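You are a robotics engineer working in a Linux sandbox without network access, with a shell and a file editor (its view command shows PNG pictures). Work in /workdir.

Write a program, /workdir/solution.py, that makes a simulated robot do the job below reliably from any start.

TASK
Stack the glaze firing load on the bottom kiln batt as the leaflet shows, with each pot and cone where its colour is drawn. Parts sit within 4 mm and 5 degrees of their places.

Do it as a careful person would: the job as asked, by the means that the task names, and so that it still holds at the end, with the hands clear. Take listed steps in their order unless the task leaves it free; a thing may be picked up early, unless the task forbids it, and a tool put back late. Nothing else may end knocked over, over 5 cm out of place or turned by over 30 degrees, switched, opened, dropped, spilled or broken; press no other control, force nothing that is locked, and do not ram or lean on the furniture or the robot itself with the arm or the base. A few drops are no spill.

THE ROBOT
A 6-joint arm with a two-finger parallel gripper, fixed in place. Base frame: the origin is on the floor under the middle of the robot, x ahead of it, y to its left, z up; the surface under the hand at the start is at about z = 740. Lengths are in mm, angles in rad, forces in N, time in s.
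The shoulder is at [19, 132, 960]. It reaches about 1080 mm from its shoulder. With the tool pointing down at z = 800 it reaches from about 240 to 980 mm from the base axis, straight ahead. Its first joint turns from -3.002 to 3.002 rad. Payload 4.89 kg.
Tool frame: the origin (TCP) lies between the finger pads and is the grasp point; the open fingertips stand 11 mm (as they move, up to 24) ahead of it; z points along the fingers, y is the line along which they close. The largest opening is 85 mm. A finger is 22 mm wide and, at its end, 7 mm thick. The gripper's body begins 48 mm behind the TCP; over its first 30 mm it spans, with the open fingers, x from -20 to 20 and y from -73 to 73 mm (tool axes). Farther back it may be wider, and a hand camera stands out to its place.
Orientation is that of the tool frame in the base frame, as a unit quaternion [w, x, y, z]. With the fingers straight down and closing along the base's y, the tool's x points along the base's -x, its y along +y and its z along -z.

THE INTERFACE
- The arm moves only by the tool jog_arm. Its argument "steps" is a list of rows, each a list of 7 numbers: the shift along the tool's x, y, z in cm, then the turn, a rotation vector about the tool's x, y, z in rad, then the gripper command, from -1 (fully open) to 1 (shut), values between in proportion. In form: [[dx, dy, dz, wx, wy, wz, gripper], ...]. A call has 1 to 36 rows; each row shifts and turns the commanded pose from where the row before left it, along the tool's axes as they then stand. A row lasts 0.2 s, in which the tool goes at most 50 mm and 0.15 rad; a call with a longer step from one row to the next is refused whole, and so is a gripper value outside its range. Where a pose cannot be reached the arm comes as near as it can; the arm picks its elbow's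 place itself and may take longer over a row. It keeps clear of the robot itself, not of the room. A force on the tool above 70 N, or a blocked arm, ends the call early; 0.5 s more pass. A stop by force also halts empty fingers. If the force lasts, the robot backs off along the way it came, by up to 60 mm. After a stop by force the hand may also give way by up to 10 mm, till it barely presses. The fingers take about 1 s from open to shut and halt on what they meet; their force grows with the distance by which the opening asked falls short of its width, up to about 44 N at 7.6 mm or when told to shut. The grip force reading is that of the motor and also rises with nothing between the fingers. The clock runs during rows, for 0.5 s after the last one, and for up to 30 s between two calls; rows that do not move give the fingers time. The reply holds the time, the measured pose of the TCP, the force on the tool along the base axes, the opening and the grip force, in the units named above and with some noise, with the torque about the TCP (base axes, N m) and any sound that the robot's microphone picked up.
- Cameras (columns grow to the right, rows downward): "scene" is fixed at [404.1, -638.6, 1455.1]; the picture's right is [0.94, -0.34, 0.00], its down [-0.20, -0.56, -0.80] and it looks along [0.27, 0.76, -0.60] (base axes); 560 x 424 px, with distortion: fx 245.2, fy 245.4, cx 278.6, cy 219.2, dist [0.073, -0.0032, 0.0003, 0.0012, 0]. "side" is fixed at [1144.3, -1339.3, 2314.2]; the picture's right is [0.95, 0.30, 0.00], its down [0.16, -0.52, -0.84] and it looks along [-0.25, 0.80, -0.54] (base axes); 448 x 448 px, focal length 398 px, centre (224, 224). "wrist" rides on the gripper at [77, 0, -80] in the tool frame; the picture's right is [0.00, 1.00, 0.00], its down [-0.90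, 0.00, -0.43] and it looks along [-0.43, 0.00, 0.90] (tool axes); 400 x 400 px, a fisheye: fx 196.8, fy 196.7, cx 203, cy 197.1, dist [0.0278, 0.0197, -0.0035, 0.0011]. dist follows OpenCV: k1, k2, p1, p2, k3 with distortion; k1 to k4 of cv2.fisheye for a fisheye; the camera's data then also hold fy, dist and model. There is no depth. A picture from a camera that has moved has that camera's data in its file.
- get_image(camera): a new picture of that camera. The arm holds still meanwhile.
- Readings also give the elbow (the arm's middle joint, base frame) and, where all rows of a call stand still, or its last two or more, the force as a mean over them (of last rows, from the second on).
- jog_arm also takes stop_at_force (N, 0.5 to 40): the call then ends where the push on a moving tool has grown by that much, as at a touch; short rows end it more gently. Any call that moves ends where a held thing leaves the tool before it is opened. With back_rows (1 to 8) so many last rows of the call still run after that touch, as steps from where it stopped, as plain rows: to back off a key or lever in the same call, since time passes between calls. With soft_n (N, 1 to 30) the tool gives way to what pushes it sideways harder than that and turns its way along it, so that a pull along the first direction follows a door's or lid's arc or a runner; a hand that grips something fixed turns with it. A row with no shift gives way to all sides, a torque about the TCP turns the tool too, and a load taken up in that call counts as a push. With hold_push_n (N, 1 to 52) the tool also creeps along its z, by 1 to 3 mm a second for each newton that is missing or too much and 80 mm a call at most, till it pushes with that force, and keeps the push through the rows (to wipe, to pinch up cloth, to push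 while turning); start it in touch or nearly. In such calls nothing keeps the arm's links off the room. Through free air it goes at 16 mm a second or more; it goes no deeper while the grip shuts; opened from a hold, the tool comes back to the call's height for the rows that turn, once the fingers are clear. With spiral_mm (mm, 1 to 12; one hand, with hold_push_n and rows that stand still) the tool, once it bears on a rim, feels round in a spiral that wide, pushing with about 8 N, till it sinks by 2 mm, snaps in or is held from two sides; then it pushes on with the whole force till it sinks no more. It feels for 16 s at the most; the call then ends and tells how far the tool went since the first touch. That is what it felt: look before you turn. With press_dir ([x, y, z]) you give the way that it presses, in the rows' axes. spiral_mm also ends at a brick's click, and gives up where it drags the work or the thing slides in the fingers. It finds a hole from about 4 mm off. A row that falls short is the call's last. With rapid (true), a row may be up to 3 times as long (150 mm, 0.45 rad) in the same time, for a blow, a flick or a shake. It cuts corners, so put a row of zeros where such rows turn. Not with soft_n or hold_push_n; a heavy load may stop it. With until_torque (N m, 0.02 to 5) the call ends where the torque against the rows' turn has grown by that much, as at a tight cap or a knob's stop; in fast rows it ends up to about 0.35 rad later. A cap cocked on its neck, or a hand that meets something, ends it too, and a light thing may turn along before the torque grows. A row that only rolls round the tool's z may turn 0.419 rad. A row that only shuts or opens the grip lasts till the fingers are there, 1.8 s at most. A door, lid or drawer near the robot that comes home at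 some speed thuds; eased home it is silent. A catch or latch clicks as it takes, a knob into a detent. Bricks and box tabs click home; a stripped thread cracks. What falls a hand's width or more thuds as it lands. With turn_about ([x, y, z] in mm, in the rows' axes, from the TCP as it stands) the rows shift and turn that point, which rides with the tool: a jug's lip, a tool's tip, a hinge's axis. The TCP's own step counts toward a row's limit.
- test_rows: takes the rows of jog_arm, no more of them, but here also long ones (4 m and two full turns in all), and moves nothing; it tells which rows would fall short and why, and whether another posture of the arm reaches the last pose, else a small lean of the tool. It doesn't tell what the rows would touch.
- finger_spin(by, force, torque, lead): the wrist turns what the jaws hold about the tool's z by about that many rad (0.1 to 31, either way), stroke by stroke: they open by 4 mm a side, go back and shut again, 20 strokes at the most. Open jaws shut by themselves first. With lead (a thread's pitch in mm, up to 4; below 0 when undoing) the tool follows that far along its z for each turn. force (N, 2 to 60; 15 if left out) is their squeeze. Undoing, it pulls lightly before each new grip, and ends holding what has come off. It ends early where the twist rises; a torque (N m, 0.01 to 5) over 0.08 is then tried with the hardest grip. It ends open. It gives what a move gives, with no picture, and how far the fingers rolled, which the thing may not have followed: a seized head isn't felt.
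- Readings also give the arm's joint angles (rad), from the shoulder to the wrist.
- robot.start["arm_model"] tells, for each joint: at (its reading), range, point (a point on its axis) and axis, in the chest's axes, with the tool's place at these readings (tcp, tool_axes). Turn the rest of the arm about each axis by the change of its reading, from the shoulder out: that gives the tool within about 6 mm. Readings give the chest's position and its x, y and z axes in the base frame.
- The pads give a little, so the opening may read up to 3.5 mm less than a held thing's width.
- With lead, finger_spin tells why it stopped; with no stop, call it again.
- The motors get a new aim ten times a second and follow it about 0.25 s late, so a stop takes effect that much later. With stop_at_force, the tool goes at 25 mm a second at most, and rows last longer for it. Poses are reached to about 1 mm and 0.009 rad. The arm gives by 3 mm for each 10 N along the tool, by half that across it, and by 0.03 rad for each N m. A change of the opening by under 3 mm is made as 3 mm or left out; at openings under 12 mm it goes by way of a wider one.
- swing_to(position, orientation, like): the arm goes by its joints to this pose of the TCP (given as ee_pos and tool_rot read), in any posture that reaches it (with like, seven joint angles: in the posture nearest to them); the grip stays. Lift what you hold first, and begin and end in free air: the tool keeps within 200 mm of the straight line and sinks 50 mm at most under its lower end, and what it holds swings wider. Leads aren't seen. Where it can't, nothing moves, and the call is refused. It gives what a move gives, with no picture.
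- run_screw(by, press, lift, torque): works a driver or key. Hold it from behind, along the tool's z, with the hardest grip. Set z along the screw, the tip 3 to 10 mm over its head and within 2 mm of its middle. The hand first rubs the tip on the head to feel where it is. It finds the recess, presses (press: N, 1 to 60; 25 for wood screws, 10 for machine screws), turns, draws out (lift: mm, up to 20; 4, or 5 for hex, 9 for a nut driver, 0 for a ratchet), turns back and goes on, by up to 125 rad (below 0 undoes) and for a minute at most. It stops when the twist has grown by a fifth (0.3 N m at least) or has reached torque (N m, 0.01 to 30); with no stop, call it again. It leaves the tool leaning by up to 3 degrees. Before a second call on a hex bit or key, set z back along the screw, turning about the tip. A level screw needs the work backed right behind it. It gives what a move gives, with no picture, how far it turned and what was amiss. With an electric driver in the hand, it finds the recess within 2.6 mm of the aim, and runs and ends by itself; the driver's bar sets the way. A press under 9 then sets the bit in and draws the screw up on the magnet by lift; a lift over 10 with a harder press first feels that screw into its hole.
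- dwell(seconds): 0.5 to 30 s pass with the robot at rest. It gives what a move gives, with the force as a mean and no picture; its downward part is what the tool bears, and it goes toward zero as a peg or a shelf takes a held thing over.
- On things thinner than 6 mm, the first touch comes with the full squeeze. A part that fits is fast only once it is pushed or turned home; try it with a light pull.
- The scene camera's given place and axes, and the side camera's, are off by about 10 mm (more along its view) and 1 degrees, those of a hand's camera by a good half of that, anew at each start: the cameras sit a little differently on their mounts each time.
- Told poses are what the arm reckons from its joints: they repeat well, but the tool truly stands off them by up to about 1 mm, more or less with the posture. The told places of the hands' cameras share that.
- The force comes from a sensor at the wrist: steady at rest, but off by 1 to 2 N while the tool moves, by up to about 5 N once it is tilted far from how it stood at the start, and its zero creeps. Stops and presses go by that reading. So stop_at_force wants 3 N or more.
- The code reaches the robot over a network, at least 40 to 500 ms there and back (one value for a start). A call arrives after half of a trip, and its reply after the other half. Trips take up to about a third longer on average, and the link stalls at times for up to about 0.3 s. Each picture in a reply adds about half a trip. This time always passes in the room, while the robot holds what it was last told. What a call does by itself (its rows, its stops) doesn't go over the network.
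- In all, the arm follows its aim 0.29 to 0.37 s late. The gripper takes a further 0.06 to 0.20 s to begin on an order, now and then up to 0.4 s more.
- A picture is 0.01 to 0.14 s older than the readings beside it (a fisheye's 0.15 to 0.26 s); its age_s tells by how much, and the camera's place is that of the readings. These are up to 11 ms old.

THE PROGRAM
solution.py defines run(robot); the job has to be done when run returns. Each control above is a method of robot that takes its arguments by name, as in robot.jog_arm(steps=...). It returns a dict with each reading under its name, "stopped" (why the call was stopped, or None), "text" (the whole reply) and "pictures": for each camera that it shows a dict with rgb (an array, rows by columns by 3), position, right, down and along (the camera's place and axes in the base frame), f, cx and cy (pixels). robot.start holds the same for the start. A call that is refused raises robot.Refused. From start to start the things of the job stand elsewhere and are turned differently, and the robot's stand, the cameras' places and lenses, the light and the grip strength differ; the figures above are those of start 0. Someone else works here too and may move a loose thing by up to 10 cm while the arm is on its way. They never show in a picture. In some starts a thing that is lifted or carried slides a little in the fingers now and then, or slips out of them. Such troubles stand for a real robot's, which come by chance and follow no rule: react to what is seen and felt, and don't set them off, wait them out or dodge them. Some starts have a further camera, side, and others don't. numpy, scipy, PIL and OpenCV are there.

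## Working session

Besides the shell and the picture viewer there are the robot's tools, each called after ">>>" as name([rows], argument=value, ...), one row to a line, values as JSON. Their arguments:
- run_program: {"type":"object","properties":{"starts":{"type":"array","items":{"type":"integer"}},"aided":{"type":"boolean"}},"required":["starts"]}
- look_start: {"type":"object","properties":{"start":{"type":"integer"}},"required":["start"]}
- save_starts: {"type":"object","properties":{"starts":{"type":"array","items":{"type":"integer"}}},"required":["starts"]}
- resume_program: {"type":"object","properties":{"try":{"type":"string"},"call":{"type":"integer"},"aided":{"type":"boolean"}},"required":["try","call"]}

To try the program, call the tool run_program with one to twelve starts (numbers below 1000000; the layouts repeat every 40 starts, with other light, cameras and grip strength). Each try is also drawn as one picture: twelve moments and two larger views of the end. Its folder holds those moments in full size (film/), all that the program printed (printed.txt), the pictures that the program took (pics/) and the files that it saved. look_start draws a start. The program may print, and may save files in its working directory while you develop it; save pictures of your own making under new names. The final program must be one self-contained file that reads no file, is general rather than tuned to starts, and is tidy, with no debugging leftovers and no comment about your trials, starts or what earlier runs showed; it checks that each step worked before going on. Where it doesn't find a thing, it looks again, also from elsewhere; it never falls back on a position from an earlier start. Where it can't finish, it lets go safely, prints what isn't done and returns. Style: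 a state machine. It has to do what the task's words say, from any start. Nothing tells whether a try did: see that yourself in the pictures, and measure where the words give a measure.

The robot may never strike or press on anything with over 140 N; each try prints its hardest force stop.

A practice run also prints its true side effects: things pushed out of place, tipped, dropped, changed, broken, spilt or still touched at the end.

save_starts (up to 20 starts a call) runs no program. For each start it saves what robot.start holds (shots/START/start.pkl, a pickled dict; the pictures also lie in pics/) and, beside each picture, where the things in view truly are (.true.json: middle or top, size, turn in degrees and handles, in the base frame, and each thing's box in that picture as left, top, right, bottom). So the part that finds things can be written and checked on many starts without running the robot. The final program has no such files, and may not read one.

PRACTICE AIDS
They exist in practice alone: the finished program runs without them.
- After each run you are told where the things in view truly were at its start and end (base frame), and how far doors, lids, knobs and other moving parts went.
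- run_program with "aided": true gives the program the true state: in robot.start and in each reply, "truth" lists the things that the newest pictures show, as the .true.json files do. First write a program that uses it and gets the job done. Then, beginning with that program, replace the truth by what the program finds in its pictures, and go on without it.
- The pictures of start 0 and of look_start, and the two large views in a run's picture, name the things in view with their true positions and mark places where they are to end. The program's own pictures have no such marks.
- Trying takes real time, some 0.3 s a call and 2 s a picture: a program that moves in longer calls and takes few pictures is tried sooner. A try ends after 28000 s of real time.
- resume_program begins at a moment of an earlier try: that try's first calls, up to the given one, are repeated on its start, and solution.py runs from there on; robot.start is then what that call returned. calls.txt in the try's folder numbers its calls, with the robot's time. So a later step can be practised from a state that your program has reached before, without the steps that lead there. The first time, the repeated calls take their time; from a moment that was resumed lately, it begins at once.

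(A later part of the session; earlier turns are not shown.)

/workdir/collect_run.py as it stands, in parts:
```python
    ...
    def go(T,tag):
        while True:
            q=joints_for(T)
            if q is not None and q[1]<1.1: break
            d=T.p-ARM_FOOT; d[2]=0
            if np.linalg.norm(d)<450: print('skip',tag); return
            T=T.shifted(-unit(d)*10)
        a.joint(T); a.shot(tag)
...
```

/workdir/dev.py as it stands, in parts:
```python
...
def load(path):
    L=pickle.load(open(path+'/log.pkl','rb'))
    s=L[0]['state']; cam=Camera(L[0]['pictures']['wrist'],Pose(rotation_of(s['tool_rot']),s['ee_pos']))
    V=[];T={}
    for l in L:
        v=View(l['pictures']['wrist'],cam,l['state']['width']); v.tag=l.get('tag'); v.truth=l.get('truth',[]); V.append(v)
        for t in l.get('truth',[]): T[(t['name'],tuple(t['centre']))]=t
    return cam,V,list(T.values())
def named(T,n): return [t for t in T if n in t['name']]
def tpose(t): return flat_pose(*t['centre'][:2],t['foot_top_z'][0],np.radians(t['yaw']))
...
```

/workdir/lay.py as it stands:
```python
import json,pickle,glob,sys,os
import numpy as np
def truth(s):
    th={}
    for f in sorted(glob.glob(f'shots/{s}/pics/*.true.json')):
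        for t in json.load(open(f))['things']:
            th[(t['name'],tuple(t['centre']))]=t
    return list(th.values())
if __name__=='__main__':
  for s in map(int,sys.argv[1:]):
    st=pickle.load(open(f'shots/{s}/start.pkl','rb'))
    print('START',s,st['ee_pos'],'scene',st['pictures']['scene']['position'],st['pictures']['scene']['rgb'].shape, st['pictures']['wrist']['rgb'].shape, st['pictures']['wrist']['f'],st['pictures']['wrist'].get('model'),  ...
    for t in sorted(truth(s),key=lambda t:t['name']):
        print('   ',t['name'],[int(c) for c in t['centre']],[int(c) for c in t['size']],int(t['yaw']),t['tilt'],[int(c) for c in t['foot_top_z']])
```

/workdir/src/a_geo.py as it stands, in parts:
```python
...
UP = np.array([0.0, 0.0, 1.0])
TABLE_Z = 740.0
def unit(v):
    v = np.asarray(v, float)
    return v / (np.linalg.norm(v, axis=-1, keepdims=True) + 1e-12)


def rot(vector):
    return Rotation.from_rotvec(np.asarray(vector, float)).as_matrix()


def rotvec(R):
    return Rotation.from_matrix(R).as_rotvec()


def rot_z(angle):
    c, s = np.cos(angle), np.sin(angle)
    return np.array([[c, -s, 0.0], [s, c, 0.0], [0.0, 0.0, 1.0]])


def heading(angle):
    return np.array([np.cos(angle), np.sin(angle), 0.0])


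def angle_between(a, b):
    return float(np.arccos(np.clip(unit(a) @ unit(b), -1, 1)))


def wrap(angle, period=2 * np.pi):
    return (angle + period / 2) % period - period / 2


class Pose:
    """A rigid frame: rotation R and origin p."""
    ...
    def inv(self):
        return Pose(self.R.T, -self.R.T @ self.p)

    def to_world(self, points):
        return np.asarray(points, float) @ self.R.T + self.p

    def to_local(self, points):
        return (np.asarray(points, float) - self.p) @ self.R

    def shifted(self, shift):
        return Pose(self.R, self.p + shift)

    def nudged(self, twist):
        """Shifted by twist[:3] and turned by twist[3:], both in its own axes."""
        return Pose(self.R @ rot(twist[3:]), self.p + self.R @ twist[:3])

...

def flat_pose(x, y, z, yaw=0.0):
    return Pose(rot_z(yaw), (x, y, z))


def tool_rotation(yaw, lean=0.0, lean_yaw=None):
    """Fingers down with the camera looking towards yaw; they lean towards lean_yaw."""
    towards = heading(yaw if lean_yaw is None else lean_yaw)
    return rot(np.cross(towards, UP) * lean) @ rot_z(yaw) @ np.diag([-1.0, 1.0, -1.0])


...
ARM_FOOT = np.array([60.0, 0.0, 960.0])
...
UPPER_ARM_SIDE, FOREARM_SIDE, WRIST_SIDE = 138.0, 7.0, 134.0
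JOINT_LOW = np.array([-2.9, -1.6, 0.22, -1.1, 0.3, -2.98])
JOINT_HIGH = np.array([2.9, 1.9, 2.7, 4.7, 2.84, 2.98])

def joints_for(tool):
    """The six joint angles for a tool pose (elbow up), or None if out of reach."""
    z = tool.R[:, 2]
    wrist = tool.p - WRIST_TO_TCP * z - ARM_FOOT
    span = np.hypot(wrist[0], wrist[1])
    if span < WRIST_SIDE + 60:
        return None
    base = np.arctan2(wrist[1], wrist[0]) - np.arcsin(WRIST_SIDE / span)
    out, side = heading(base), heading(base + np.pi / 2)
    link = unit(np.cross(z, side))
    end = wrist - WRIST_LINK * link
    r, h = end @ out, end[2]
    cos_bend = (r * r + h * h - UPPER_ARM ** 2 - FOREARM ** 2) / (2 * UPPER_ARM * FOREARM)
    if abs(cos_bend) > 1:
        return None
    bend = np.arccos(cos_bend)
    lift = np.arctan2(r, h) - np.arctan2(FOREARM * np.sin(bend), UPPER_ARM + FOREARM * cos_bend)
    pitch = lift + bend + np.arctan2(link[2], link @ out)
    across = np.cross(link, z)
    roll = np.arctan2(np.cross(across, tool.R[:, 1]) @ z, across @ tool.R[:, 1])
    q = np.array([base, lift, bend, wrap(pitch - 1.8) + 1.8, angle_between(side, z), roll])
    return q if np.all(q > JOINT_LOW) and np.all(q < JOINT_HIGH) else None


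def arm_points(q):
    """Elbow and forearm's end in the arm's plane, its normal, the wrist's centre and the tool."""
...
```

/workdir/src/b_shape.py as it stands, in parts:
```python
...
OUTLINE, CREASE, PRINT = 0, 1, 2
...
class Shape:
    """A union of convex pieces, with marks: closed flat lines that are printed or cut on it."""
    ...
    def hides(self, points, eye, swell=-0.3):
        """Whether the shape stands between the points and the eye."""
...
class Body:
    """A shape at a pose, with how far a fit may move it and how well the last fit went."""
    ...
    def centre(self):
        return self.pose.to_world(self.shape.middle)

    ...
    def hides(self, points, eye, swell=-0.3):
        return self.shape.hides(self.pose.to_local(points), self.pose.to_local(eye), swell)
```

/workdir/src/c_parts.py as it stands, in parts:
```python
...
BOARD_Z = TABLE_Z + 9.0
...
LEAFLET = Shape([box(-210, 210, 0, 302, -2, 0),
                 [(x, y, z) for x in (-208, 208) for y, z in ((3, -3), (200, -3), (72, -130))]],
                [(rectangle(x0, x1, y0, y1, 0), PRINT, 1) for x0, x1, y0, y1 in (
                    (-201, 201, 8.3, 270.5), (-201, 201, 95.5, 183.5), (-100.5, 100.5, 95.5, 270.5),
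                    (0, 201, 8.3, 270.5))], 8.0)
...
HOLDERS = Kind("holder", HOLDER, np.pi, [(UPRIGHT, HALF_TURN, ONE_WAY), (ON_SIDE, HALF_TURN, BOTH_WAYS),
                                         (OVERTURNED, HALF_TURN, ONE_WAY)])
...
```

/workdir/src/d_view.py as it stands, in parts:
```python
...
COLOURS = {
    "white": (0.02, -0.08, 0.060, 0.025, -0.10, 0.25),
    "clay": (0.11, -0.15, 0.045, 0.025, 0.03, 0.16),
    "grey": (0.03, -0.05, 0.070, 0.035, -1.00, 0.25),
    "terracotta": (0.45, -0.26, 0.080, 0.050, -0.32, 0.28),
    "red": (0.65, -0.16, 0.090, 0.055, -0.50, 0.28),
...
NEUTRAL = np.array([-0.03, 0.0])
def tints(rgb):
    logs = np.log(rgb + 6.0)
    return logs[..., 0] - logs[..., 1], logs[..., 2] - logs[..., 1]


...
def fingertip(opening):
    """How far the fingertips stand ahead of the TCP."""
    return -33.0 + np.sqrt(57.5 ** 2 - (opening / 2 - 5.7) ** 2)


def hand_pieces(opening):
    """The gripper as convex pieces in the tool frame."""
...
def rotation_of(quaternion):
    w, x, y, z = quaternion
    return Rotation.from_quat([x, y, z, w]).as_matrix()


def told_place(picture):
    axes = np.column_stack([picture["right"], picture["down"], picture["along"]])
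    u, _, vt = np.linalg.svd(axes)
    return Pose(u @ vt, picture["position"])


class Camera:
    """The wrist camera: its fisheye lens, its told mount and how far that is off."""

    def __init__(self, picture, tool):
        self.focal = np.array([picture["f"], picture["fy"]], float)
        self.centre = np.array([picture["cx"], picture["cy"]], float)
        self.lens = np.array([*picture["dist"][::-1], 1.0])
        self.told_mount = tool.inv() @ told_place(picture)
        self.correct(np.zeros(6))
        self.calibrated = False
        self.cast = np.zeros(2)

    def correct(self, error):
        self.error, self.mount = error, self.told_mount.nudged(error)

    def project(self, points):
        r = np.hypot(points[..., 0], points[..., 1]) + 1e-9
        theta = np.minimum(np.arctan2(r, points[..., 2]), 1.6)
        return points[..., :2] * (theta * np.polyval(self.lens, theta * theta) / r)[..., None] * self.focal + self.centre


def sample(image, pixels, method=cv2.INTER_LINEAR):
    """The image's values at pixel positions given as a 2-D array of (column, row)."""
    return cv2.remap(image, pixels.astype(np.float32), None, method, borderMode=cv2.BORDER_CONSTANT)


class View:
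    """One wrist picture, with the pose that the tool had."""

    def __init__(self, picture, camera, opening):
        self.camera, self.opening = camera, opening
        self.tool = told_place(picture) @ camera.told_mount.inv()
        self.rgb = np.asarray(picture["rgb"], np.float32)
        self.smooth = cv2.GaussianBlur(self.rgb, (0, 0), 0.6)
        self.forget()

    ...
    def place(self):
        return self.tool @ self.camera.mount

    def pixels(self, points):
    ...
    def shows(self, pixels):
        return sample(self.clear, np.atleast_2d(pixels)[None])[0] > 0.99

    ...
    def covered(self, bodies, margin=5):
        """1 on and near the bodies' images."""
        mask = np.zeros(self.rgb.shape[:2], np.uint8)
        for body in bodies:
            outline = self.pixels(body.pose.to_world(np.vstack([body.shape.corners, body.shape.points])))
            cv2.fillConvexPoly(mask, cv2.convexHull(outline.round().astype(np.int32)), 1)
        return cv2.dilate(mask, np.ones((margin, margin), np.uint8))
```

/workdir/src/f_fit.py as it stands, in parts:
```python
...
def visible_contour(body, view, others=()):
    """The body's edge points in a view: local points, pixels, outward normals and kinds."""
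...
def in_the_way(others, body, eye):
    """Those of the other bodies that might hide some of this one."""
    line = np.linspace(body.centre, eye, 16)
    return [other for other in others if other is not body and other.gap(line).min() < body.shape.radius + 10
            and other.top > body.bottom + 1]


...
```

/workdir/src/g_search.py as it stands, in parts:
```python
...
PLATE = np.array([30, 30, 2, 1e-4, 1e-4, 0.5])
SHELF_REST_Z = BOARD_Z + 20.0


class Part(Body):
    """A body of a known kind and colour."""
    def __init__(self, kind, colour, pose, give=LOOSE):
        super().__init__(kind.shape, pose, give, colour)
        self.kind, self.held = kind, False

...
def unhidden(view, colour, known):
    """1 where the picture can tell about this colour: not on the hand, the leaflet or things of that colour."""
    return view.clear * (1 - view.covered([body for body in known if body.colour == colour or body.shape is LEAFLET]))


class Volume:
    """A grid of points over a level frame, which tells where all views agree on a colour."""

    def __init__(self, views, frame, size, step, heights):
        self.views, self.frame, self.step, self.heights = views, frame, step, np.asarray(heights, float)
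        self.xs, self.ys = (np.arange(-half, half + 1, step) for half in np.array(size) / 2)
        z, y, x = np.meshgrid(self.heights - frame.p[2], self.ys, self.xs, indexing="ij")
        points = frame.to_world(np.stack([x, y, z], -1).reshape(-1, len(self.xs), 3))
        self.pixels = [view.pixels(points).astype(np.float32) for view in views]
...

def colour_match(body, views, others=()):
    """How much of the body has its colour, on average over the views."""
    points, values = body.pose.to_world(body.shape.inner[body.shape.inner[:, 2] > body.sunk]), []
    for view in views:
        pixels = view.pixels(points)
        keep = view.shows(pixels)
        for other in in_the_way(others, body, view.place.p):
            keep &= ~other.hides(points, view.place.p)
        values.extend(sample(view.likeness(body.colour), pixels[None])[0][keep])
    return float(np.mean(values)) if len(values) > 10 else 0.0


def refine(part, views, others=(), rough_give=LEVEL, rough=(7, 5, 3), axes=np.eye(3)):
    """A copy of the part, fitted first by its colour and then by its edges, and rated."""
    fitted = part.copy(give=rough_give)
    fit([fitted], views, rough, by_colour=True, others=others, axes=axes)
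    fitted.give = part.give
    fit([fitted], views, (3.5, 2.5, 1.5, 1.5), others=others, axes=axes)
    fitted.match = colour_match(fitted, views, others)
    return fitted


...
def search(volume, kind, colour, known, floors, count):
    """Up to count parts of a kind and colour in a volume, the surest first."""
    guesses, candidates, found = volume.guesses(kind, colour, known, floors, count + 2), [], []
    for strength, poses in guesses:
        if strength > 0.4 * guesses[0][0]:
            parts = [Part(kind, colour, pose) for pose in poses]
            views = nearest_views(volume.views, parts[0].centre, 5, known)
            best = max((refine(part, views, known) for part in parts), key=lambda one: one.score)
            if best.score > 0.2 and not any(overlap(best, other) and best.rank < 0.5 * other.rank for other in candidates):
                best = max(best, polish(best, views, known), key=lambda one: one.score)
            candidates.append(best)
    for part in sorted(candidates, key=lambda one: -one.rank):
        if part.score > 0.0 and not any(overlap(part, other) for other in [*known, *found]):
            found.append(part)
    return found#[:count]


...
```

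View /workdir/v/a.png

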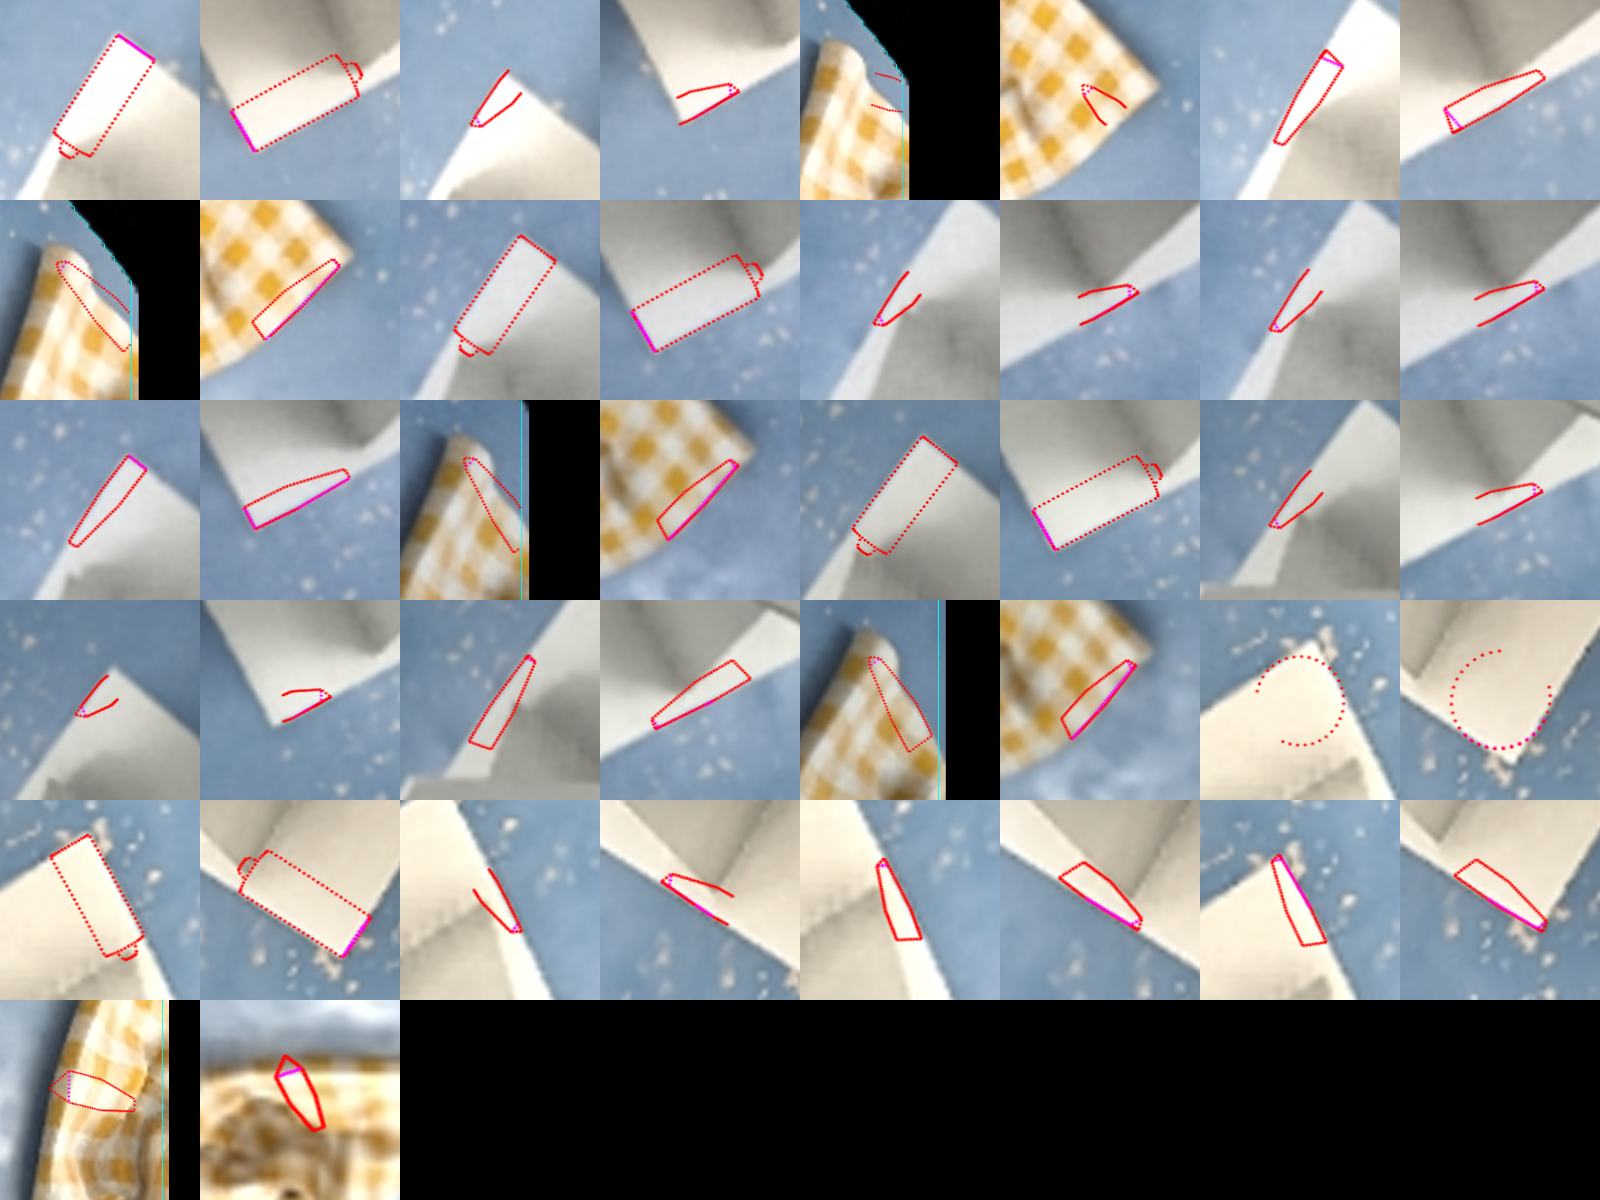

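```bash
cd /workdir; cat > ed.py <<'E'
def sub(f,a,b):
    f='/workdir/src/'+f if '/' not in f else f
    s=open(f).read(); assert s.count(a)>=1,(f,a); open(f,'w').write(s.replace(a,b))
def between(f,a,b,new):
    f='/workdir/src/'+f if '/' not in f else f
    s=open(f).read(); i=s.index(a); j=s.index(b,i+1) if b else len(s); open(f,'w').write(s[:i]+new+s[j:])
E
python3 - <<'E'
from ed import *
sub('c_parts.py',"((3, -3), (200, -3), (72, -130))]]","((3, -3), (200, -3), (72, -130))],\n                 [(x, y, z) for x in (-210, 210) for y, z in ((0, -3), (2, -2), (97, -170), (99, -169))]]")
between('g_search.py','def colour_match','def refine','''def colour_match(body, views, others=()):
    """How much of the body has its colour, less how much of its surroundings has."""
    points = body.pose.to_world(body.shape.inner[body.shape.inner[:, 2] > body.sunk])
    inside, outside = [], []
    for view in views:
        hiding, likeness = in_the_way(others, body, view.place.p), view.likeness(body.colour)
        pixels = view.pixels(points)
        keep = view.shows(pixels)
        for other in hiding:
            keep &= ~other.hides(points, view.place.p)
        inside.extend(sample(likeness, pixels[None])[0][keep])
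        _, pixels, normals, kinds = visible_contour(body, view, hiding)
        around = (pixels + 3.5 * normals)[None, kinds == OUTLINE]
        if around.size:
            outside.extend(sample(likeness, around)[sample(unhidden(view, body.colour, others), around) > 0.99])
    return float(np.mean(inside) - sum(outside) / (len(outside) + 20)) if len(inside) > 10 else 0.0


''')
between('g_search.py','''    return view.clear * (1 - view.covered''','class Volume','''    screens = [body for body in known if body.colour == colour or body.shape is LEAFLET]
    key = tuple(body.pose for body in screens)
    if view.maps.get("screens") != key:
        view.maps["screens"], view.maps["unhidden"] = key, view.clear * (1 - view.covered(screens))
    return view.maps["unhidden"]


''')
E
export OMP_NUM_THREADS=1 OPENBLAS_NUM_THREADS=1; python3 t_search.py 0 1 2 3 4 5 > /tmp/a & python3 t_search.py 6 7 8 9 10 11 > /tmp/b; wait; cat /tmp/a /tmp/b
```

```text
7_start0 13 pb:59 py:60 pt:58 pp:55 pg:59 ht:70 sw:55,55,45(9) pw:54,33,31(18) cr:53(5) cw:52(33) cg:51?(11)
start112 14 pb:58 py:64 pt:51 pp:52 pg:53 ht:62 sw:59,56,46(10) pw:49,46,38(19) cr:54 cw:47(44) cg:45(19)
_start82 17 pb:55 py:54 pt:49 pp:51 pg:51 ht:70 sw:60,49,49 pw:46,44,38(15) cr:52 cw:47(39) cg:54?(26)
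_start84 14 pb:62 py:60 pt:54 pp:59 pg:53 ht:75 sw:63,56,55(9) pw:59,54,37(15) cr:51 cw:55(46) cg:43?(16)
_start85 19 pb:56 py:64 pt:52 pp:56 pg:53 ht:72 sw:57,49,40(11) pw:55,52,57(20) cr:56 cw:50(40) cg:45?(22)
_start89 17 pb:58 py:62 pt:60 pp:63 pg:60 ht:82 sw:56,51,50(10) pw:57,49,58(13) cr:63 cw:61(40) cg:48?(20)
_start95 14 pb:53 py:55 pt:51 pp:57 pg:49 ht:77 sw:63,51,49(7) pw:51,47,44(17) cr:51(11) cw:54(38) cg:47?(15)
_start98 13 pb:61 py:65 pt:68 pp:63(11) pg:59 ht:75 sw:60,51,50(6) pw:48,32,28(18) cr:64(15) cw:58(36) cg:52?(11)
_start44 17 pb:51 py:58 pt:44 pp:48 pg:44 ht:54!3mm1deg sw:35,28,11X(7) pw:54!4mm1deg,53!3mm0deg,33(13) cr:45!6mm7deg cw:52X(50) cg:37?(15)
_start45 15 pb:49 py:52 pt:45 pp:45 pg:45 ht:65 sw:52,49,49(12) pw:54,44,49(18) cr:48 cw:50(40) cg:42?(19)
_start53 17 pb:52 py:52 pt:50 pp:50 pg:54 ht:74 sw:62,57,56(18) pw:50,46,47(6) cr:53(11) cw:79(28) cg:45?(12)
_start58 15 pb:49 py:57 pt:56 pp:53(19) pg:46 ht:69 sw:56,50,48(6) pw:44,30,29(24) cr:42!6mm1deg(10) cw:52(40) cg:50?(8)
```

```bash
cd /workdir; cat > src/h_plan.py <<'E'
from g_search import *
# ---------------------------------------------------------------- keeping clear


@lru_cache(maxsize=None)
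def hand_shape(opening):
    return Shape(hand_pieces(opening), spacing=5.0)


def arm_balls(q):
    """Centres and radii of balls that fill the arm, the gripper's body and the camera."""
    elbow, end, side, wrist, tool = arm_points(q)
    z, link = tool.R[:, 2], unit(wrist - end - WRIST_SIDE * side)
    rods = [((ARM_FOOT + elbow) / 2 + UPPER_ARM_SIDE * side, elbow + UPPER_ARM_SIDE * side, 54, 10),
            (elbow + 15 * side, elbow + 150 * side, 59, 7),
            (elbow + FOREARM_SIDE * side, end + FOREARM_SIDE * side, 42, 18),
            (end - 10 * side, end + WRIST_SIDE * side, 46, 7),
            (end + WRIST_SIDE * side - 20 * link, wrist + 20 * link, 46, 7),
            (wrist - 20 * z, tool.p - 110 * z, 44, 8),
            (tool.to_world((80, 0, -92)), tool.to_world((45, 0, -130)), 29, 3)]
    return (np.vstack([np.linspace(a, b, count) for a, b, _, count in rods]),
            np.concatenate([np.full(count, radius) for _, _, radius, count in rods]))


class Room:
    """The things to keep clear of."""

    def __init__(self, bodies):
        skins = [body.pose.to_world(body.shape.skin) for body in bodies]
        self.leaflets = [body for body in bodies if body.shape is LEAFLET]
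        self.slabs = [body for body in bodies if body.shape.radius > 70 and body.shape is not LEAFLET]
        self.small = np.vstack([np.zeros((0, 3))] + [skin for skin, body in zip(skins, bodies) if body.shape.radius <= 70])
        self.tree = cKDTree(np.vstack([np.zeros((1, 3))] + skins))

    def arm_gap(self, q):
        centres, radii = arm_balls(q)
        distances = self.tree.query(centres, distance_upper_bound=100)[0]
        return float((np.minimum(distances, centres[:, 2] - TABLE_Z) - radii).min())

    def gaps(self, body, keep=slice(None)):
        """A body's distance from small things, from the leaflet and from slabs or the table."""
        near = self.small[np.abs(self.small - body.centre).max(1) < body.shape.radius + 15]
        skin = body.pose.to_world(body.shape.skin[keep])
        low = skin[skin[:, 2] < max([TABLE_Z] + [slab.top for slab in self.slabs]) + 25]
        return (body.gap(near).min(initial=40.0),
                min([40.0] + [leaflet.gap(skin).min() for leaflet in self.leaflets]),
                min([skin[:, 2].min() - TABLE_Z] + [slab.gap(low).min(initial=40.0) for slab in self.slabs]))

    def tightness(self, tool, opening):
        """A cost for having the hand there: infinite if that is out of reach or touches something."""
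        q = joints_for(tool)
        if q is None:
            return np.inf
        arm = self.arm_gap(q)
        if arm < 3:
            return np.inf
        small, leaflet, slab = self.gaps(Body(hand_shape(round(opening)), tool))
        if small < 2 or leaflet < 5 or slab < 1:
            return np.inf
        return (2.0 * np.exp(-(small - 2) / 4) + 2.0 * np.exp(-(min(arm, leaflet) - 3) / 7) + 0.3 * np.exp(-slab)
                + 2.0 * np.exp(-(q[2] - JOINT_LOW[2]) / 0.15) + 0.5 * np.exp(-(JOINT_HIGH[5] - abs(q[5])) / 0.1))

    def column(self, tool, grip):
        """The cost of coming straight down to a pose with open fingers, and of having them shut there."""
        cost = 0.0
        for rise, opening in ((0, grip.opening), (0, grip.width), (18, grip.opening), (45, grip.opening),
                              (80, grip.opening)):
            cost = max(cost, self.tightness(tool.shifted(rise * UP), opening))
            if cost == np.inf:
                break
        return cost


# ---------------------------------------------------------------- choosing a grip

EVERY_WAY = np.radians(np.arange(0, 360, 15))
LEANS = np.radians([0, 8, 16, 24, 32, 40, 50, 60, 75, 90, 105, 120, 135, 150, 180])
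TIPS = "tips"

# For each kind: headings of the hand, the width, and ways to set the pads, as
# (place along the hand's heading, height on the part, depth from the fingertips or TIPS, cost).
GRIPS = {
    SETTERS: (EVERY_WAY, 51.0, [(0, 2.0, TIPS, 0.0), (0, 4.5, TIPS, 0.8)]),
    POTS: (EVERY_WAY, 46.0, [(0, 39, 12, 0.0), (0, 39, 6, 0.5)]),
    PROPS: (EVERY_WAY, 26.0, [(0, 48, 14, 0.0), (0, 48, 5, 0.3), (0, 57, 8, 0.6), (0, 34, 5, 0.8)]),
    SHELVES: (np.radians([90, 270]), 32.2, [(0, -5.0, TIPS, 0.0)]),
    HOLDERS: (np.radians([0, 180]), 28.0, [(0, 2.0, TIPS, 0.0), (0, 6.0, TIPS, 1.0)]
              + [(place, 2.0, TIPS, abs(place) / 20) for place in (-44, -32, -18, 18, 32, 44)]),
    CONES: (np.radians([0, 60, 120, 180, 240, 300]), 13.5, [(0, 15.0, TIPS, 0.0), (0, 19.0, TIPS, 1.0)]),
}


class Grip:
    """A way to hold a part: hold is the part's pose in the tool frame."""

    def __init__(self, kind, yaw, lean, way):
        _, self.width, ways = GRIPS[kind]
        place, height, depth, self.cost = ways[way]
        self.opening = self.width + 14.0
        self.cost += 1.2 * min(abs(lean), 1.0) ** 1.5
        self.sort = (way, lean) if kind.period == ROUND else (way, lean, yaw)
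        R, tip = tool_rotation(yaw, lean), fingertip(self.width)
        spot = place * heading(yaw) + height * UP
        if kind is CONES:
            spot += 2.25 * np.cos(3 * yaw) * heading(yaw - np.pi / 2)
        if depth is TIPS:
            pad = R @ (-7 * np.clip(lean / 0.45, -1, 1), 0, tip - 4)
            pad[2] = min((R @ (x, 0, tip))[2] for x in (-11, 11))
        else:
            pad = R @ (0, 0, tip - depth)
        self.hold = Pose(R, spot - pad).inv()


@lru_cache(maxsize=None)
def grips_for(kind):
    yaws, _, ways = GRIPS[kind]
    leans = [sign * lean for lean in LEANS for sign in ((1, -1) if 0 < lean < np.pi else (1,))
             if lean < (0.3 if kind is SHELVES else 0.9 if ways[0][2] is TIPS else 4.0)]
    return [Grip(kind, yaw, lean, way) for yaw in yaws for lean in leans for way in range(len(ways))]


def equivalents(kind, pose):
    """The poses in which a part of this kind would look the same."""
    turns = EVERY_WAY if kind.period == ROUND else np.arange(0, 2 * np.pi - 0.1, kind.period)
    return [pose @ flat_pose(0, 0, 0, turn) for turn in turns]


def levelled(part):
    """The part's pose; a round one is spun till its y axis lies level."""
    if part.kind.period != ROUND or part.pose.tilt < 0.05:
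        return part.pose
    up = part.pose.R[2]
    return part.pose @ flat_pose(0, 0, 0, np.arctan2(up[1], up[0]))


def handy(tool):
    """Whether the fingers point downward and close about level."""
    return tool.R[2, 2] < -0.4 and abs(tool.R[2, 1]) < 0.42


def best_setting(kind, goal, grip, room, hold=None, roll=None):
    """The cheapest tool pose that puts a part in this grip at the goal, as (cost, tool)."""
    best = (np.inf, None)
    tools = [pose @ (hold or grip.hold).inv() for pose in equivalents(kind, goal)]
    joints = [joints_for(tool) if handy(tool) else None for tool in tools]
    options = [(0.15 * abs(q[5] - (roll or 0.0)), tool) for q, tool in zip(joints, tools) if q is not None]
    for cost, tool in sorted(options, key=lambda option: option[0]):
        if cost + 0.1 < best[0]:
            best = min(best, (cost + room.column(tool, grip), tool), key=lambda option: option[0])
    return best


def plan_move(part, goal, others, shunned=()):
    """The cheapest grip that both takes the part and sets it at the goal, as (cost, grip, tool at the part)."""
    here = Room(others if part.kind is SHELVES else [*others, part])
    there, pose = Room(others), levelled(part)
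    options, settings, best = [], {}, (np.inf, None, None)
    for grip in grips_for(part.kind):
        tool = pose @ grip.hold.inv()
        if handy(tool) and joints_for(tool) is not None:
            options.append((grip.cost + 3 * abs(tool.R[2, 1]) + 1.5 * sum(grip is old for old in shunned), grip, tool))
    for cost, grip, tool in sorted(options, key=lambda option: option[0]):
        if cost + min(settings.values(), default=0.0) * 0.8 + 0.15 > best[0]:
            break
        if cost + settings.get(grip.sort, 0.0) < best[0]:
            cost += here.column(tool, grip)
            if cost < best[0]:
                if grip.sort not in settings:
                    settings[grip.sort] = best_setting(part.kind, goal, grip, there)[0]
                best = min(best, (cost + settings[grip.sort], grip, tool), key=lambda option: option[0])
    return best
E
python3 - <<'E'
from ed import *
sub('h_plan.py',"""        for rise, opening in ((0, grip.opening), (0, grip.width), (18, grip.opening), (45, grip.opening),
                              (80, grip.opening)):
            cost = max(cost, self.tightness(tool.shifted(rise * UP), opening))
""","""        for rise, opening in ((0, grip.opening), (18, grip.opening), (45, grip.opening), (80, grip.opening)):
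            cost = max(cost, self.tightness(tool.shifted(rise * UP), opening))
""")
sub('h_plan.py',"""    def tightness(self, tool, opening):""","""    def tightness(self, tool, opening, reach=0.0):""")
sub('h_plan.py',"""        small, leaflet, slab = self.gaps(Body(hand_shape(round(opening)), tool))
""","""        small, leaflet, slab = self.gaps(Body(hand_shape(round(opening)), tool.shifted(reach * tool.R[:, 2])))
""")
sub('h_plan.py',"self.tightness(tool.shifted(rise * UP), opening))","self.tightness(tool.shifted(rise * UP), opening, reach))")
sub('h_plan.py',"        cost = 0.0\n","        cost, reach = 0.0, fingertip(grip.width) - fingertip(grip.opening)\n")
sub('h_plan.py',"""        for rise, opening in ((0, grip.opening), (18, grip.opening), (45, grip.opening), (80, grip.opening)):
            cost = max(cost, self.tightness(tool.shifted(rise * UP), opening, reach))""","""        for rise in (0, 18, 45, 80):
            cost = max(cost, self.tightness(tool.shifted(rise * UP), grip.opening, reach))""")
sub('h_plan.py','''"""The cost of coming straight down to a pose with open fingers, and of having them shut there."""''','''"""The cost of coming straight down to a pose with open fingers, which reach farther as they shut."""''')
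E
cat > t_feas.py <<'E'
from dev import *
from lay import truth
def layout(s):
    T=truth(s); batt=Part(BATTS,'white',tpose(named(T,'batt')[0])); sh=Part(SHELVES,'white',tpose(named(T,'shelf')[0]))
    lp={0:(561,62,88),32:(584,71,88.6),2:(591,123,87),4:(563,-23,89.5),5:(561,99,91.3),9:(556,129,80.3),15:(612,58,87.6),18:(366,476,146.8),13:(856,29,-87)}.get(s)
    if lp is None: lp=(sh.pose.p[0]-150,sh.pose.p[1]-330,88)
    L=Body(LEAFLET,Pose(rot_z(np.radians(lp[2]))@rot([LEAFLET_SLOPE,0,0]),[lp[0],lp[1],743.5]))
    P={}
    for t in T:
        for k in(SETTERS,POTS,PROPS,HOLDERS,CONES):
            if t['name'].split()[-1]==k.name:
                R=rot_z(np.radians(t['yaw']))
                if t['tilt']>50: R=R@rot([0,np.radians(t['tilt']),0])
                c=np.array(t['centre'],float); p=c-R@k.shape.middle
                if t['tilt']<3: p[2]=t['foot_top_z'][0]
                P.setdefault(k,[]).append(Part(k,t['name'].split()[0],Pose(R,p))); P[k][-1].t=t['tilt']
    c=P.get(CONES,[])
    if len(c)==2: c.append(Part(CONES,'grey',Pose(c[0].pose.R,(c[0].pose.p+c[1].pose.p)/2))); c[-1].t=0
    return batt,sh,L,P
if __name__=='__main__':
  for s in map(int,sys.argv[1:]):
    t0=time.time(); batt,sh,L,P=layout(s); sh.t=0
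    B=batt.pose; S=B@flat_pose(0,0,12+PROP_HEIGHT); H=S@flat_pose(*HOLDER_SPOT,8)
    pots={p.colour:p for p in P[POTS]}; cones={p.colour:p for p in P[CONES]}
    jobs=[(p,B@flat_pose(*x,12)) for p,x in zip(P[SETTERS],SETTER_SPOTS)]+[(pots.get(c),B@flat_pose(*x,17)) for c,x in zip(['blue','yellow','teal'],SETTER_SPOTS)]+[(p,B@flat_pose(*x,12)) for p,x in zip(P[PROPS],STUD_SPOTS)]+[(sh,S)]+[(pots.get(c),S@flat_pose(*x,8)) for c,x in zip(['pink','green'],SHELF_POT_SPOTS)]+[(P[HOLDERS][0],H)]+[(cones.get(c),H@flat_pose(*x,4)) for c,x in zip(['red','white','grey'],CONE_SPOTS)]
    allb=[batt,sh,L]+sum(P.values(),[]); o=[]
    for p,g in jobs:
        if p is None: continue
        cost,grip,tool=plan_move(p,g,[b for b in allb if b is not p])
        r=np.linalg.norm((p.centre-ARM_FOOT)[:2]); az=np.arctan2(p.centre[1],p.centre[0]-60)
        if cost>3: o.append(f"{p.kind.name}:{cost:.1f}(r{r:.0f},t{p.t}"+(f",yaw{np.degrees(wrap(p.pose.yaw-az,np.pi)):.0f}" if p.kind is HOLDERS else '')+(f",w{grip.sort[0]},l{np.degrees(grip.sort[1]):.0f})" if grip else ')'))
        p.pose=g
    print(s,round(time.time()-t0),'batt r',round(np.linalg.norm((B.p-ARM_FOOT)[:2])),*o,flush=True)
E
export OMP_NUM_THREADS=1 OPENBLAS_NUM_THREADS=1; python3 t_feas.py $(seq 0 19) > /tmp/a 2>&1 & python3 t_feas.py $(seq 20 39) > /tmp/b 2>&1; wait; cat /tmp/a /tmp/b
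```

```text
0 33 batt r 715
1 29 batt r 711
2 30 batt r 736 holder:4.6(r968,t0,yaw-59,w6,l-32)
3 29 batt r 714 holder:inf(r952,t0,yaw84)
4 27 batt r 742 pot:inf(r686,t61)
5 24 batt r 813 holder:3.4(r993,t0,yaw-10,w3,l16)
6 25 batt r 762
7 23 batt r 777
8 22 batt r 790 holder:3.6(r1028,t0,yaw-8,w3,l24)
9 21 batt r 810 holder:5.9(r1011,t0,yaw49,w2,l40)
10 28 batt r 775 cone:3.1(r949,t0,w0,l16)
11 27 batt r 805 holder:inf(r968,t0,yaw90)
12 24 batt r 768
13 29 batt r 587
14 26 batt r 677
15 24 batt r 851 holder:inf(r992,t0,yaw61) cone:3.1(r877,t0,w0,l-16)
16 27 batt r 784
17 21 batt r 722
18 21 batt r 781 holder:inf(r1021,t0,yaw-52)
19 21 batt r 726
20 32 batt r 812
21 25 batt r 758 prop:inf(r425,t0) holder:inf(r1015,t0,yaw74)
22 28 batt r 797 prop:inf(r681,t90)
23 28 batt r 805
24 25 batt r 697 holder:inf(r942,t0,yaw-72)
25 23 batt r 710 holder:4.7(r1003,t0,yaw49,w7,l-40)
26 25 batt r 814 holder:inf(r995,t0,yaw81)
27 24 batt r 720 prop:inf(r652,t90)
28 31 batt r 823
29 26 batt r 804 prop:inf(r517,t90)
30 30 batt r 780 prop:inf(r484,t0)
31 24 batt r 716
32 23 batt r 740
33 22 batt r 694
34 24 batt r 803
35 26 batt r 806 holder:inf(r942,t0,yaw-78)
36 22 batt r 723 prop:4.0(r572,t0,w2,l-60) holder:inf(r975,t0,yaw-78)
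37 21 batt r 847 prop:inf(r506,t0)
38 20 batt r 755 prop:inf(r586,t0) holder:inf(r952,t0,yaw69)
39 22 batt r 747
```

```bash
cd /workdir; python3 - <<'E'
from ed import *
# skewed grips
sub('h_plan.py','''    """A way to hold a part: hold is the part's pose in the tool frame."""

    def __init__(self, kind, yaw, lean, way):
        _, self.width, ways = GRIPS[kind]
        place, height, depth, self.cost = ways[way]
        self.opening = self.width + 14.0
        self.cost += 1.2 * min(abs(lean), 1.0) ** 1.5
''','''    """A way to hold a part: hold is the part's pose in the tool frame.

    With a skew, the fingers come down at that angle to the part and turn it as they shut.
    """

    def __init__(self, kind, yaw, lean, way, skew):
        _, self.width, ways = GRIPS[kind]
        place, height, depth, self.cost = ways[way]
        self.skew = skew
        self.opening = min(85.0, (self.width + 22 * abs(np.sin(skew))) / np.cos(skew) + 14.0)
        self.cost += 1.2 * min(abs(lean), 1.0) ** 1.5 + (1.0 + 3 * abs(skew) if skew else 0.0)
''')
sub('h_plan.py','''        self.hold = Pose(R, spot - pad).inv()
''','''        self.hold = Pose(R, spot - pad).inv()
        self.approach = Pose(rot_z(skew) @ R, spot - rot_z(skew) @ pad)
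''')
sub('h_plan.py','''    return [Grip(kind, yaw, lean, way) for yaw in yaws for lean in leans for way in range(len(ways))]
''','''    skews = SKEWS if kind is HOLDERS else [0.0]
    return [Grip(kind, yaw, lean, way, skew) for yaw in yaws for lean in leans for way in range(len(ways))
            for skew in skews]
''')
sub('h_plan.py','TIPS = "tips"','SKEWS = np.radians([0, 15, -15, 28, -28, 38, -38, 48, -48])\nTIPS = "tips"')
sub('h_plan.py','''        tool = pose @ grip.hold.inv()
        if handy''','''        tool = pose @ grip.approach
        if handy''')
sub('h_plan.py','''            cost += here.column(tool, grip)
''','''            cost += here.column(tool, grip, grip.opening)
            if grip.skew and cost < best[0] and min(there.gaps(Body(part.shape, (tool @ grip.hold).shifted(3 * UP)))) < 1:
                continue
''')
sub('h_plan.py',"def column(self, tool, grip):","def column(self, tool, grip, opening):")
sub('h_plan.py',"fingertip(grip.width) - fingertip(grip.opening)","fingertip(grip.width) - fingertip(opening)")
sub('h_plan.py',"tool.shifted(rise * UP), grip.opening, reach","tool.shifted(rise * UP), opening, reach")
sub('h_plan.py',"room.column(tool, grip), tool)","room.column(tool, grip, grip.width + RELEASE), tool)")
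sub('h_plan.py',"/ np.cos(skew) + 14.0)","/ np.cos(skew) + RELEASE + 2)")
sub('h_plan.py','TIPS = "tips"','TIPS, RELEASE = "tips", 12.0')
sub('h_plan.py',"def gaps(self, body, keep=slice(None)):","def gaps(self, body):")
sub('h_plan.py',"body.shape.skin[keep]","body.shape.skin")
# camera mount averaging
between('d_view.py','class Camera','    def project','''class Camera:
    """The wrist camera: its fisheye lens, its told mount and how far that is off."""

    def __init__(self, picture, tool):
        self.focal = np.array([picture["f"], picture["fy"]], float)
        self.centre = np.array([picture["cx"], picture["cy"]], float)
        self.lens = np.array([*picture["dist"][::-1], 1.0])
        self.told_mount, self.readings = tool.inv() @ told_place(picture), 0
        self.calibrated, self.cast = False, np.zeros(2)
        self.correct(np.zeros(6))

    def correct(self, error):
        self.error, self.correction = error, Pose().nudged(error)
        self.mount = self.told_mount @ self.correction

    def note(self, picture, tool):
        """Average the told mount over the pictures, against the noise of the readings."""
        self.readings += 1
        self.told_mount = between(self.told_mount, tool.inv() @ told_place(picture), 1 / self.readings)
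        self.correct(self.error)

''')
sub('d_view.py','''        self.tool = told_place(picture) @ camera.told_mount.inv()
''','''        self.told = told_place(picture)
''')
sub('d_view.py','''        return self.tool @ self.camera.mount
''','''        return self.told @ self.camera.correction

    @property
    def tool(self):
        return self.told @ self.camera.told_mount.inv()
''')
sub('d_view.py','"""One wrist picture, with the pose that the tool had."""','"""One wrist picture, with the place it was taken from."""')
sub('a_geo.py','def flat_pose','''def between(a, b, share):
    return Pose(a.R @ rot(share * rotvec(a.R.T @ b.R)), a.p + share * (b.p - a.p))


def apart(a, b):
    """The distance and the angle between two poses."""
    return float(np.linalg.norm(a.p - b.p)), float(np.arccos(np.clip((np.trace(a.R.T @ b.R) - 1) / 2, -1, 1)))


def flat_pose''')
sub('g_search.py','''        if part.score > 0.0 and not''','''        if part.score > FOUND and not''')
sub('g_search.py','return found#[:count]','return found[:count]')
sub('g_search.py','SHELF_REST_Z = BOARD_Z + 20.0','SHELF_REST_Z = BOARD_Z + 20.0\nFOUND = 0.24')
sub('g_search.py',"self.kind, self.held = kind, False","self.kind, self.held, self.views = kind, False, []")
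sub('g_search.py','''            candidates.append(best)
''','''            best.views = views
            candidates.append(best)
''')
E
cat >> src/g_search.py <<'E'


def find_boards(views, frame, size, known):
    """The wooden boards that the parts are laid out on."""
    volume = Volume(views, frame, size, 4, [BOARD_Z])
    wood = (volume.agreement("board", known)[0] > 0.5).astype(np.uint8)
    wood = cv2.morphologyEx(cv2.morphologyEx(wood, cv2.MORPH_OPEN, np.ones((3, 3))), cv2.MORPH_CLOSE, np.ones((5, 5)))
    boards = []
    for outline in cv2.findContours(wood, cv2.RETR_EXTERNAL, cv2.CHAIN_APPROX_NONE)[0]:
        if cv2.contourArea(outline) * volume.step ** 2 > 10000:
            (column, row), (length, width), angle = cv2.minAreaRect(outline)
            x, y = (np.array([length, width]) + 1) * volume.step / 2
            middle = flat_pose(volume.xs[0] + column * volume.step, volume.ys[0] + row * volume.step, 0, np.radians(angle))
            boards.append(Body(Shape([box(-x, x, -y, y, TABLE_Z, BOARD_Z)], spacing=15.0), frame @ middle))
    return boards


# ---------------------------------------------------------------- reading the leaflet

POT_COLOURS = ["blue", "yellow", "teal", "pink", "green"]

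# Where the page shows the pots on the setters (step 3), and the pots and cones of the finished load.
DRAWN_LOWER_POTS = [(34.5, 238.5), (47.2, 223.0), (73.0, 233.0)]
DRAWN_UPPER_POTS = [(-120.5, 78.5), (-75.5, 70.5)]
DRAWN_CONES = [(-117.5, 61.0), (-104.8, 59.5), (-93.1, 58.5)]


def drawn_colours(view, leaflet, spots, half_width):
    """The colour that a view shows at each spot of the page."""
    patch = np.array([(x, y, 0) for x in np.linspace(-half_width, half_width, 5) for y in np.linspace(-3, 3, 7)])
    pixels = view.pixels(leaflet.pose.to_world(np.array([(*spot, 0) for spot in spots])[:, None] + patch))
    if sample(view.clear, pixels).min() < 0.99:
        return None
    return np.median(sample(view.rgb, pixels), axis=1)


def name_pots(colours, cast):
    """The names of the five pots' colours, or None if they aren't plain."""
    drawn = np.column_stack(tints(colours)) - cast - NEUTRAL
    known = np.array([COLOURS[name][:2] for name in POT_COLOURS]) - NEUTRAL
    agreement = unit(drawn) @ unit(known).T
    best = agreement.argmax(1)
    plain = len(set(best)) == 5 and agreement.max(1).min() > 0.8 and np.linalg.norm(drawn, axis=1).min() > 0.12
    return [POT_COLOURS[index] for index in best] if plain else None


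def name_cones(colours):
    """The names of the three cones' colours, or None if they aren't plain."""
    redness, brightness = tints(colours)[0], colours.mean(1)
    *others, red = np.argsort(redness)
    grey, white = sorted(others, key=lambda index: brightness[index])
    if redness[red] - redness[others].max() < 0.15 or brightness[white] < 1.25 * brightness[grey]:
        return None
    return [{red: "red", white: "white", grey: "grey"}[index] for index in range(3)]
E
cat >> src/h_plan.py <<'E'


# ---------------------------------------------------------------- routes and places to look from


def straight(a, b):
    distance, angle = apart(a, b)
    count = int(max(distance / 20, angle / 0.08)) + 1
    return [between(a, b, (index + 1) / count) for index in range(count)]


def swing(a, b):
    """The poses on the way from a to b when all joints turn evenly."""
    first, last = joints_for(a, 0.12), joints_for(b, 0.12)
    count = int(max(apart(a, b)[0] / 18, np.abs(last - first).max() / 0.08)) + 1
    return [arm_points(q)[4] for q in np.linspace(first, last, count + 1)[1:-1]] + [b]


def raised(tool, height):
    """The pose lifted to a height, and drawn in if that is needed to reach it."""
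    inward = unit((ARM_FOOT - tool.p) * [1, 1, 0])
    for back in range(0, 260, 20):
        pose = tool.shifted(max(0.0, height - tool.p[2]) * UP + back * inward)
        if joints_for(pose, 0.12) is not None:
            return pose
    return None


def find_route(start, goal, room, opening, load=None):
    """A clear way, as low as may be: straight up, round by the joints and straight down. None if there is none."""

    def gaps(tool):
        q = joints_for(tool, 0.12)
        if q is None:
            return np.full(4, -np.inf)
        around = room.gaps(Body(hand_shape(round(opening)), tool))
        if load:
            around = np.minimum(around, room.gaps(Body(load[0], tool @ load[1])))
        return np.array([room.arm_gap(q), *around])

    needed = np.minimum([8, 15, 15, 15], np.minimum(gaps(start), gaps(goal)) - 1.5)
    for lift in (0, 30, 60, 100, 160, 240, 330):
        height = min(start.p[2], goal.p[2]) + lift
        up, over = raised(start, height), raised(goal, height)
        if up is not None and over is not None:
            path = straight(start, up) + swing(up, over) + straight(over, goal)
            if all(np.all(gaps(pose) >= needed) for pose in path):
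                return path
    return None


def find_vantage(arm, point, distance, bodies, seen_from=(), facing=None):
    """A pose that shows a point, from another side than the given eyes did. None if there is none."""
    room, mount, out = Room(bodies), arm.camera.mount, np.arctan2(*(point - ARM_FOOT)[1::-1])
    screens = [body for body in bodies if body.gap(point) > 8]
    options = []
    for yaw in EVERY_WAY:
        for lean, towards in ((0, 0), (0.3, out), (0.55, out), (0.35, yaw)):
            R = tool_rotation(yaw, lean, towards)
            for back, farther in ((0, 0), (0, 70), (70, 0), (140, 0), (0, 160)):
                eye = point - R @ mount.R[:, 2] * (distance + farther) - back * heading(out)
                tool = Pose(R, eye - R @ mount.p)
                q = joints_for(tool) if min(eye[2], tool.p[2]) > 865 else None
                if q is not None:
                    cost = 0.6 * lean + (back + farther) / 90 + np.abs(q - arm.joints) @ [0.5, 0.3, 0.3, 0.2, 0.3, 0.2]
                    cost += sum(2.5 * np.exp(-(angle_between(eye - point, old - point) / 0.5) ** 2) for old in seen_from)
                    cost += 0 if facing is None else 4 * angle_between(eye - point, facing) ** 2
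                    options.append((cost, tool, eye))
    best = (np.inf, None)
    for cost, tool, eye in sorted(options, key=lambda option: option[0]):
        if cost > best[0]:
            break
        if not Body(hand_shape(85), tool).hides(point[None], eye, 12)[0]:
            cost += 2 * room.tightness(tool, 85) + 3 * any(body.hides(point[None], eye)[0] for body in screens)
            best = min(best, (cost, tool), key=lambda option: option[0])
    return best[1]
E
python3 - <<'E'
from ed import *
sub('a_geo.py','def joints_for(tool):','def joints_for(tool, leeway=0.0):')
sub('a_geo.py','np.all(q > JOINT_LOW) and np.all(q < JOINT_HIGH)','np.all(q > JOINT_LOW - leeway) and np.all(q < JOINT_HIGH + leeway)')
E
cat > src/i_arm.py <<'E'
from h_plan import *
# ---------------------------------------------------------------- driving the robot


class Trouble(Exception):
    """A move or a check did not work out."""


class Arm:
    """The robot's controls, in terms of tool poses and openings."""

    def __init__(self, robot):
        self.robot, self.command = robot, -1.0
        self.read(robot.start)
        self.camera = Camera(robot.start["pictures"]["wrist"], self.tool)

    def read(self, reply):
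        self.tool = Pose(rotation_of(reply["tool_rot"]), reply["ee_pos"])
        self.joints = np.delete(reply["joint angles"], 2)
        self.width, self.force = float(reply["width"]), np.array(reply["ft_force"], float)
        self.stopped = reply.get("stopped")

    def jog(self, poses, still=0, **options):
        """Go through the poses, one a row. Returns why the arm stopped early, or None."""
        poses = [*poses, *[poses[-1]] * still]
        for first in range(0, len(poses), 36):
            chunk = [self.tool, *poses[first:first + 36]]
            rows = [[*(a.to_local(b.p) / 10).tolist(), *rotvec(a.R.T @ b.R).tolist(), self.command]
                    for a, b in zip(chunk, chunk[1:])]
            try:
                self.read(self.robot.jog_arm(steps=rows, **options))
            except self.robot.Refused as refusal:
                raise Trouble(f"a move was refused ({refusal})") from refusal
            if self.stopped:
                break
        return self.stopped

    def follow(self, path, pace=1.0, still=3):
        """Run along a path, speeding up and slowing down gently."""
        path = [self.tool, *path]
        rows = np.cumsum([0] + [max(np.divide(apart(a, b), (43 * pace, 0.135 * pace))) + 1e-6
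                                for a, b in zip(path, path[1:])])
        count = int(rows[-1]) + 3
        speeds = np.minimum(np.minimum(np.arange(count) + 1, count - np.arange(count)), 3)
        places = np.interp(np.cumsum(speeds) / speeds.sum() * rows[-1], rows, np.arange(len(path)))
        poses = [between(path[int(place)], path[min(int(place) + 1, len(path) - 1)], place % 1) for place in places]
        if self.jog(poses, still):
            raise Trouble(self.stopped)
        if apart(self.tool, path[-1])[0] > 6:
            raise Trouble("the arm fell short of a pose")

    def line(self, goal, pace=1.0, still=3):
        self.follow(straight(self.tool, goal), pace, still)

    def settle(self, goal):
        """Bring the tool to a nearby pose as closely as it will go."""
        for _ in range(3):
            distance, angle = apart(self.tool, goal)
            if distance < 0.3 and angle < 0.004:
                break
            self.line(goal, 0.5, 1)

    def feel_down(self, depth, force, slow=6.0):
        """Lower the tool, the last stretch slowly, till it meets something. Returns whether it did."""
        steps = np.concatenate([np.arange(0, max(depth - slow, 0), 4.5)[1:], np.arange(max(depth - slow, 0), depth, 1.2)[1:],
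                                [depth]])
        return bool(self.jog([self.tool.shifted(-step * UP) for step in steps], stop_at_force=force))

    def set_opening(self, opening, wait=True):
        self.command = float(np.clip(1 - 2 * opening / 85, -1, 1))
        if wait:
            self.jog([self.tool], 2)

    def look(self):
        picture = self.robot.get_image(camera="wrist")["pictures"]["wrist"]
        self.camera.note(picture, self.tool)
        return View(picture, self.camera, self.width)
E
```

```text
(no output)
```

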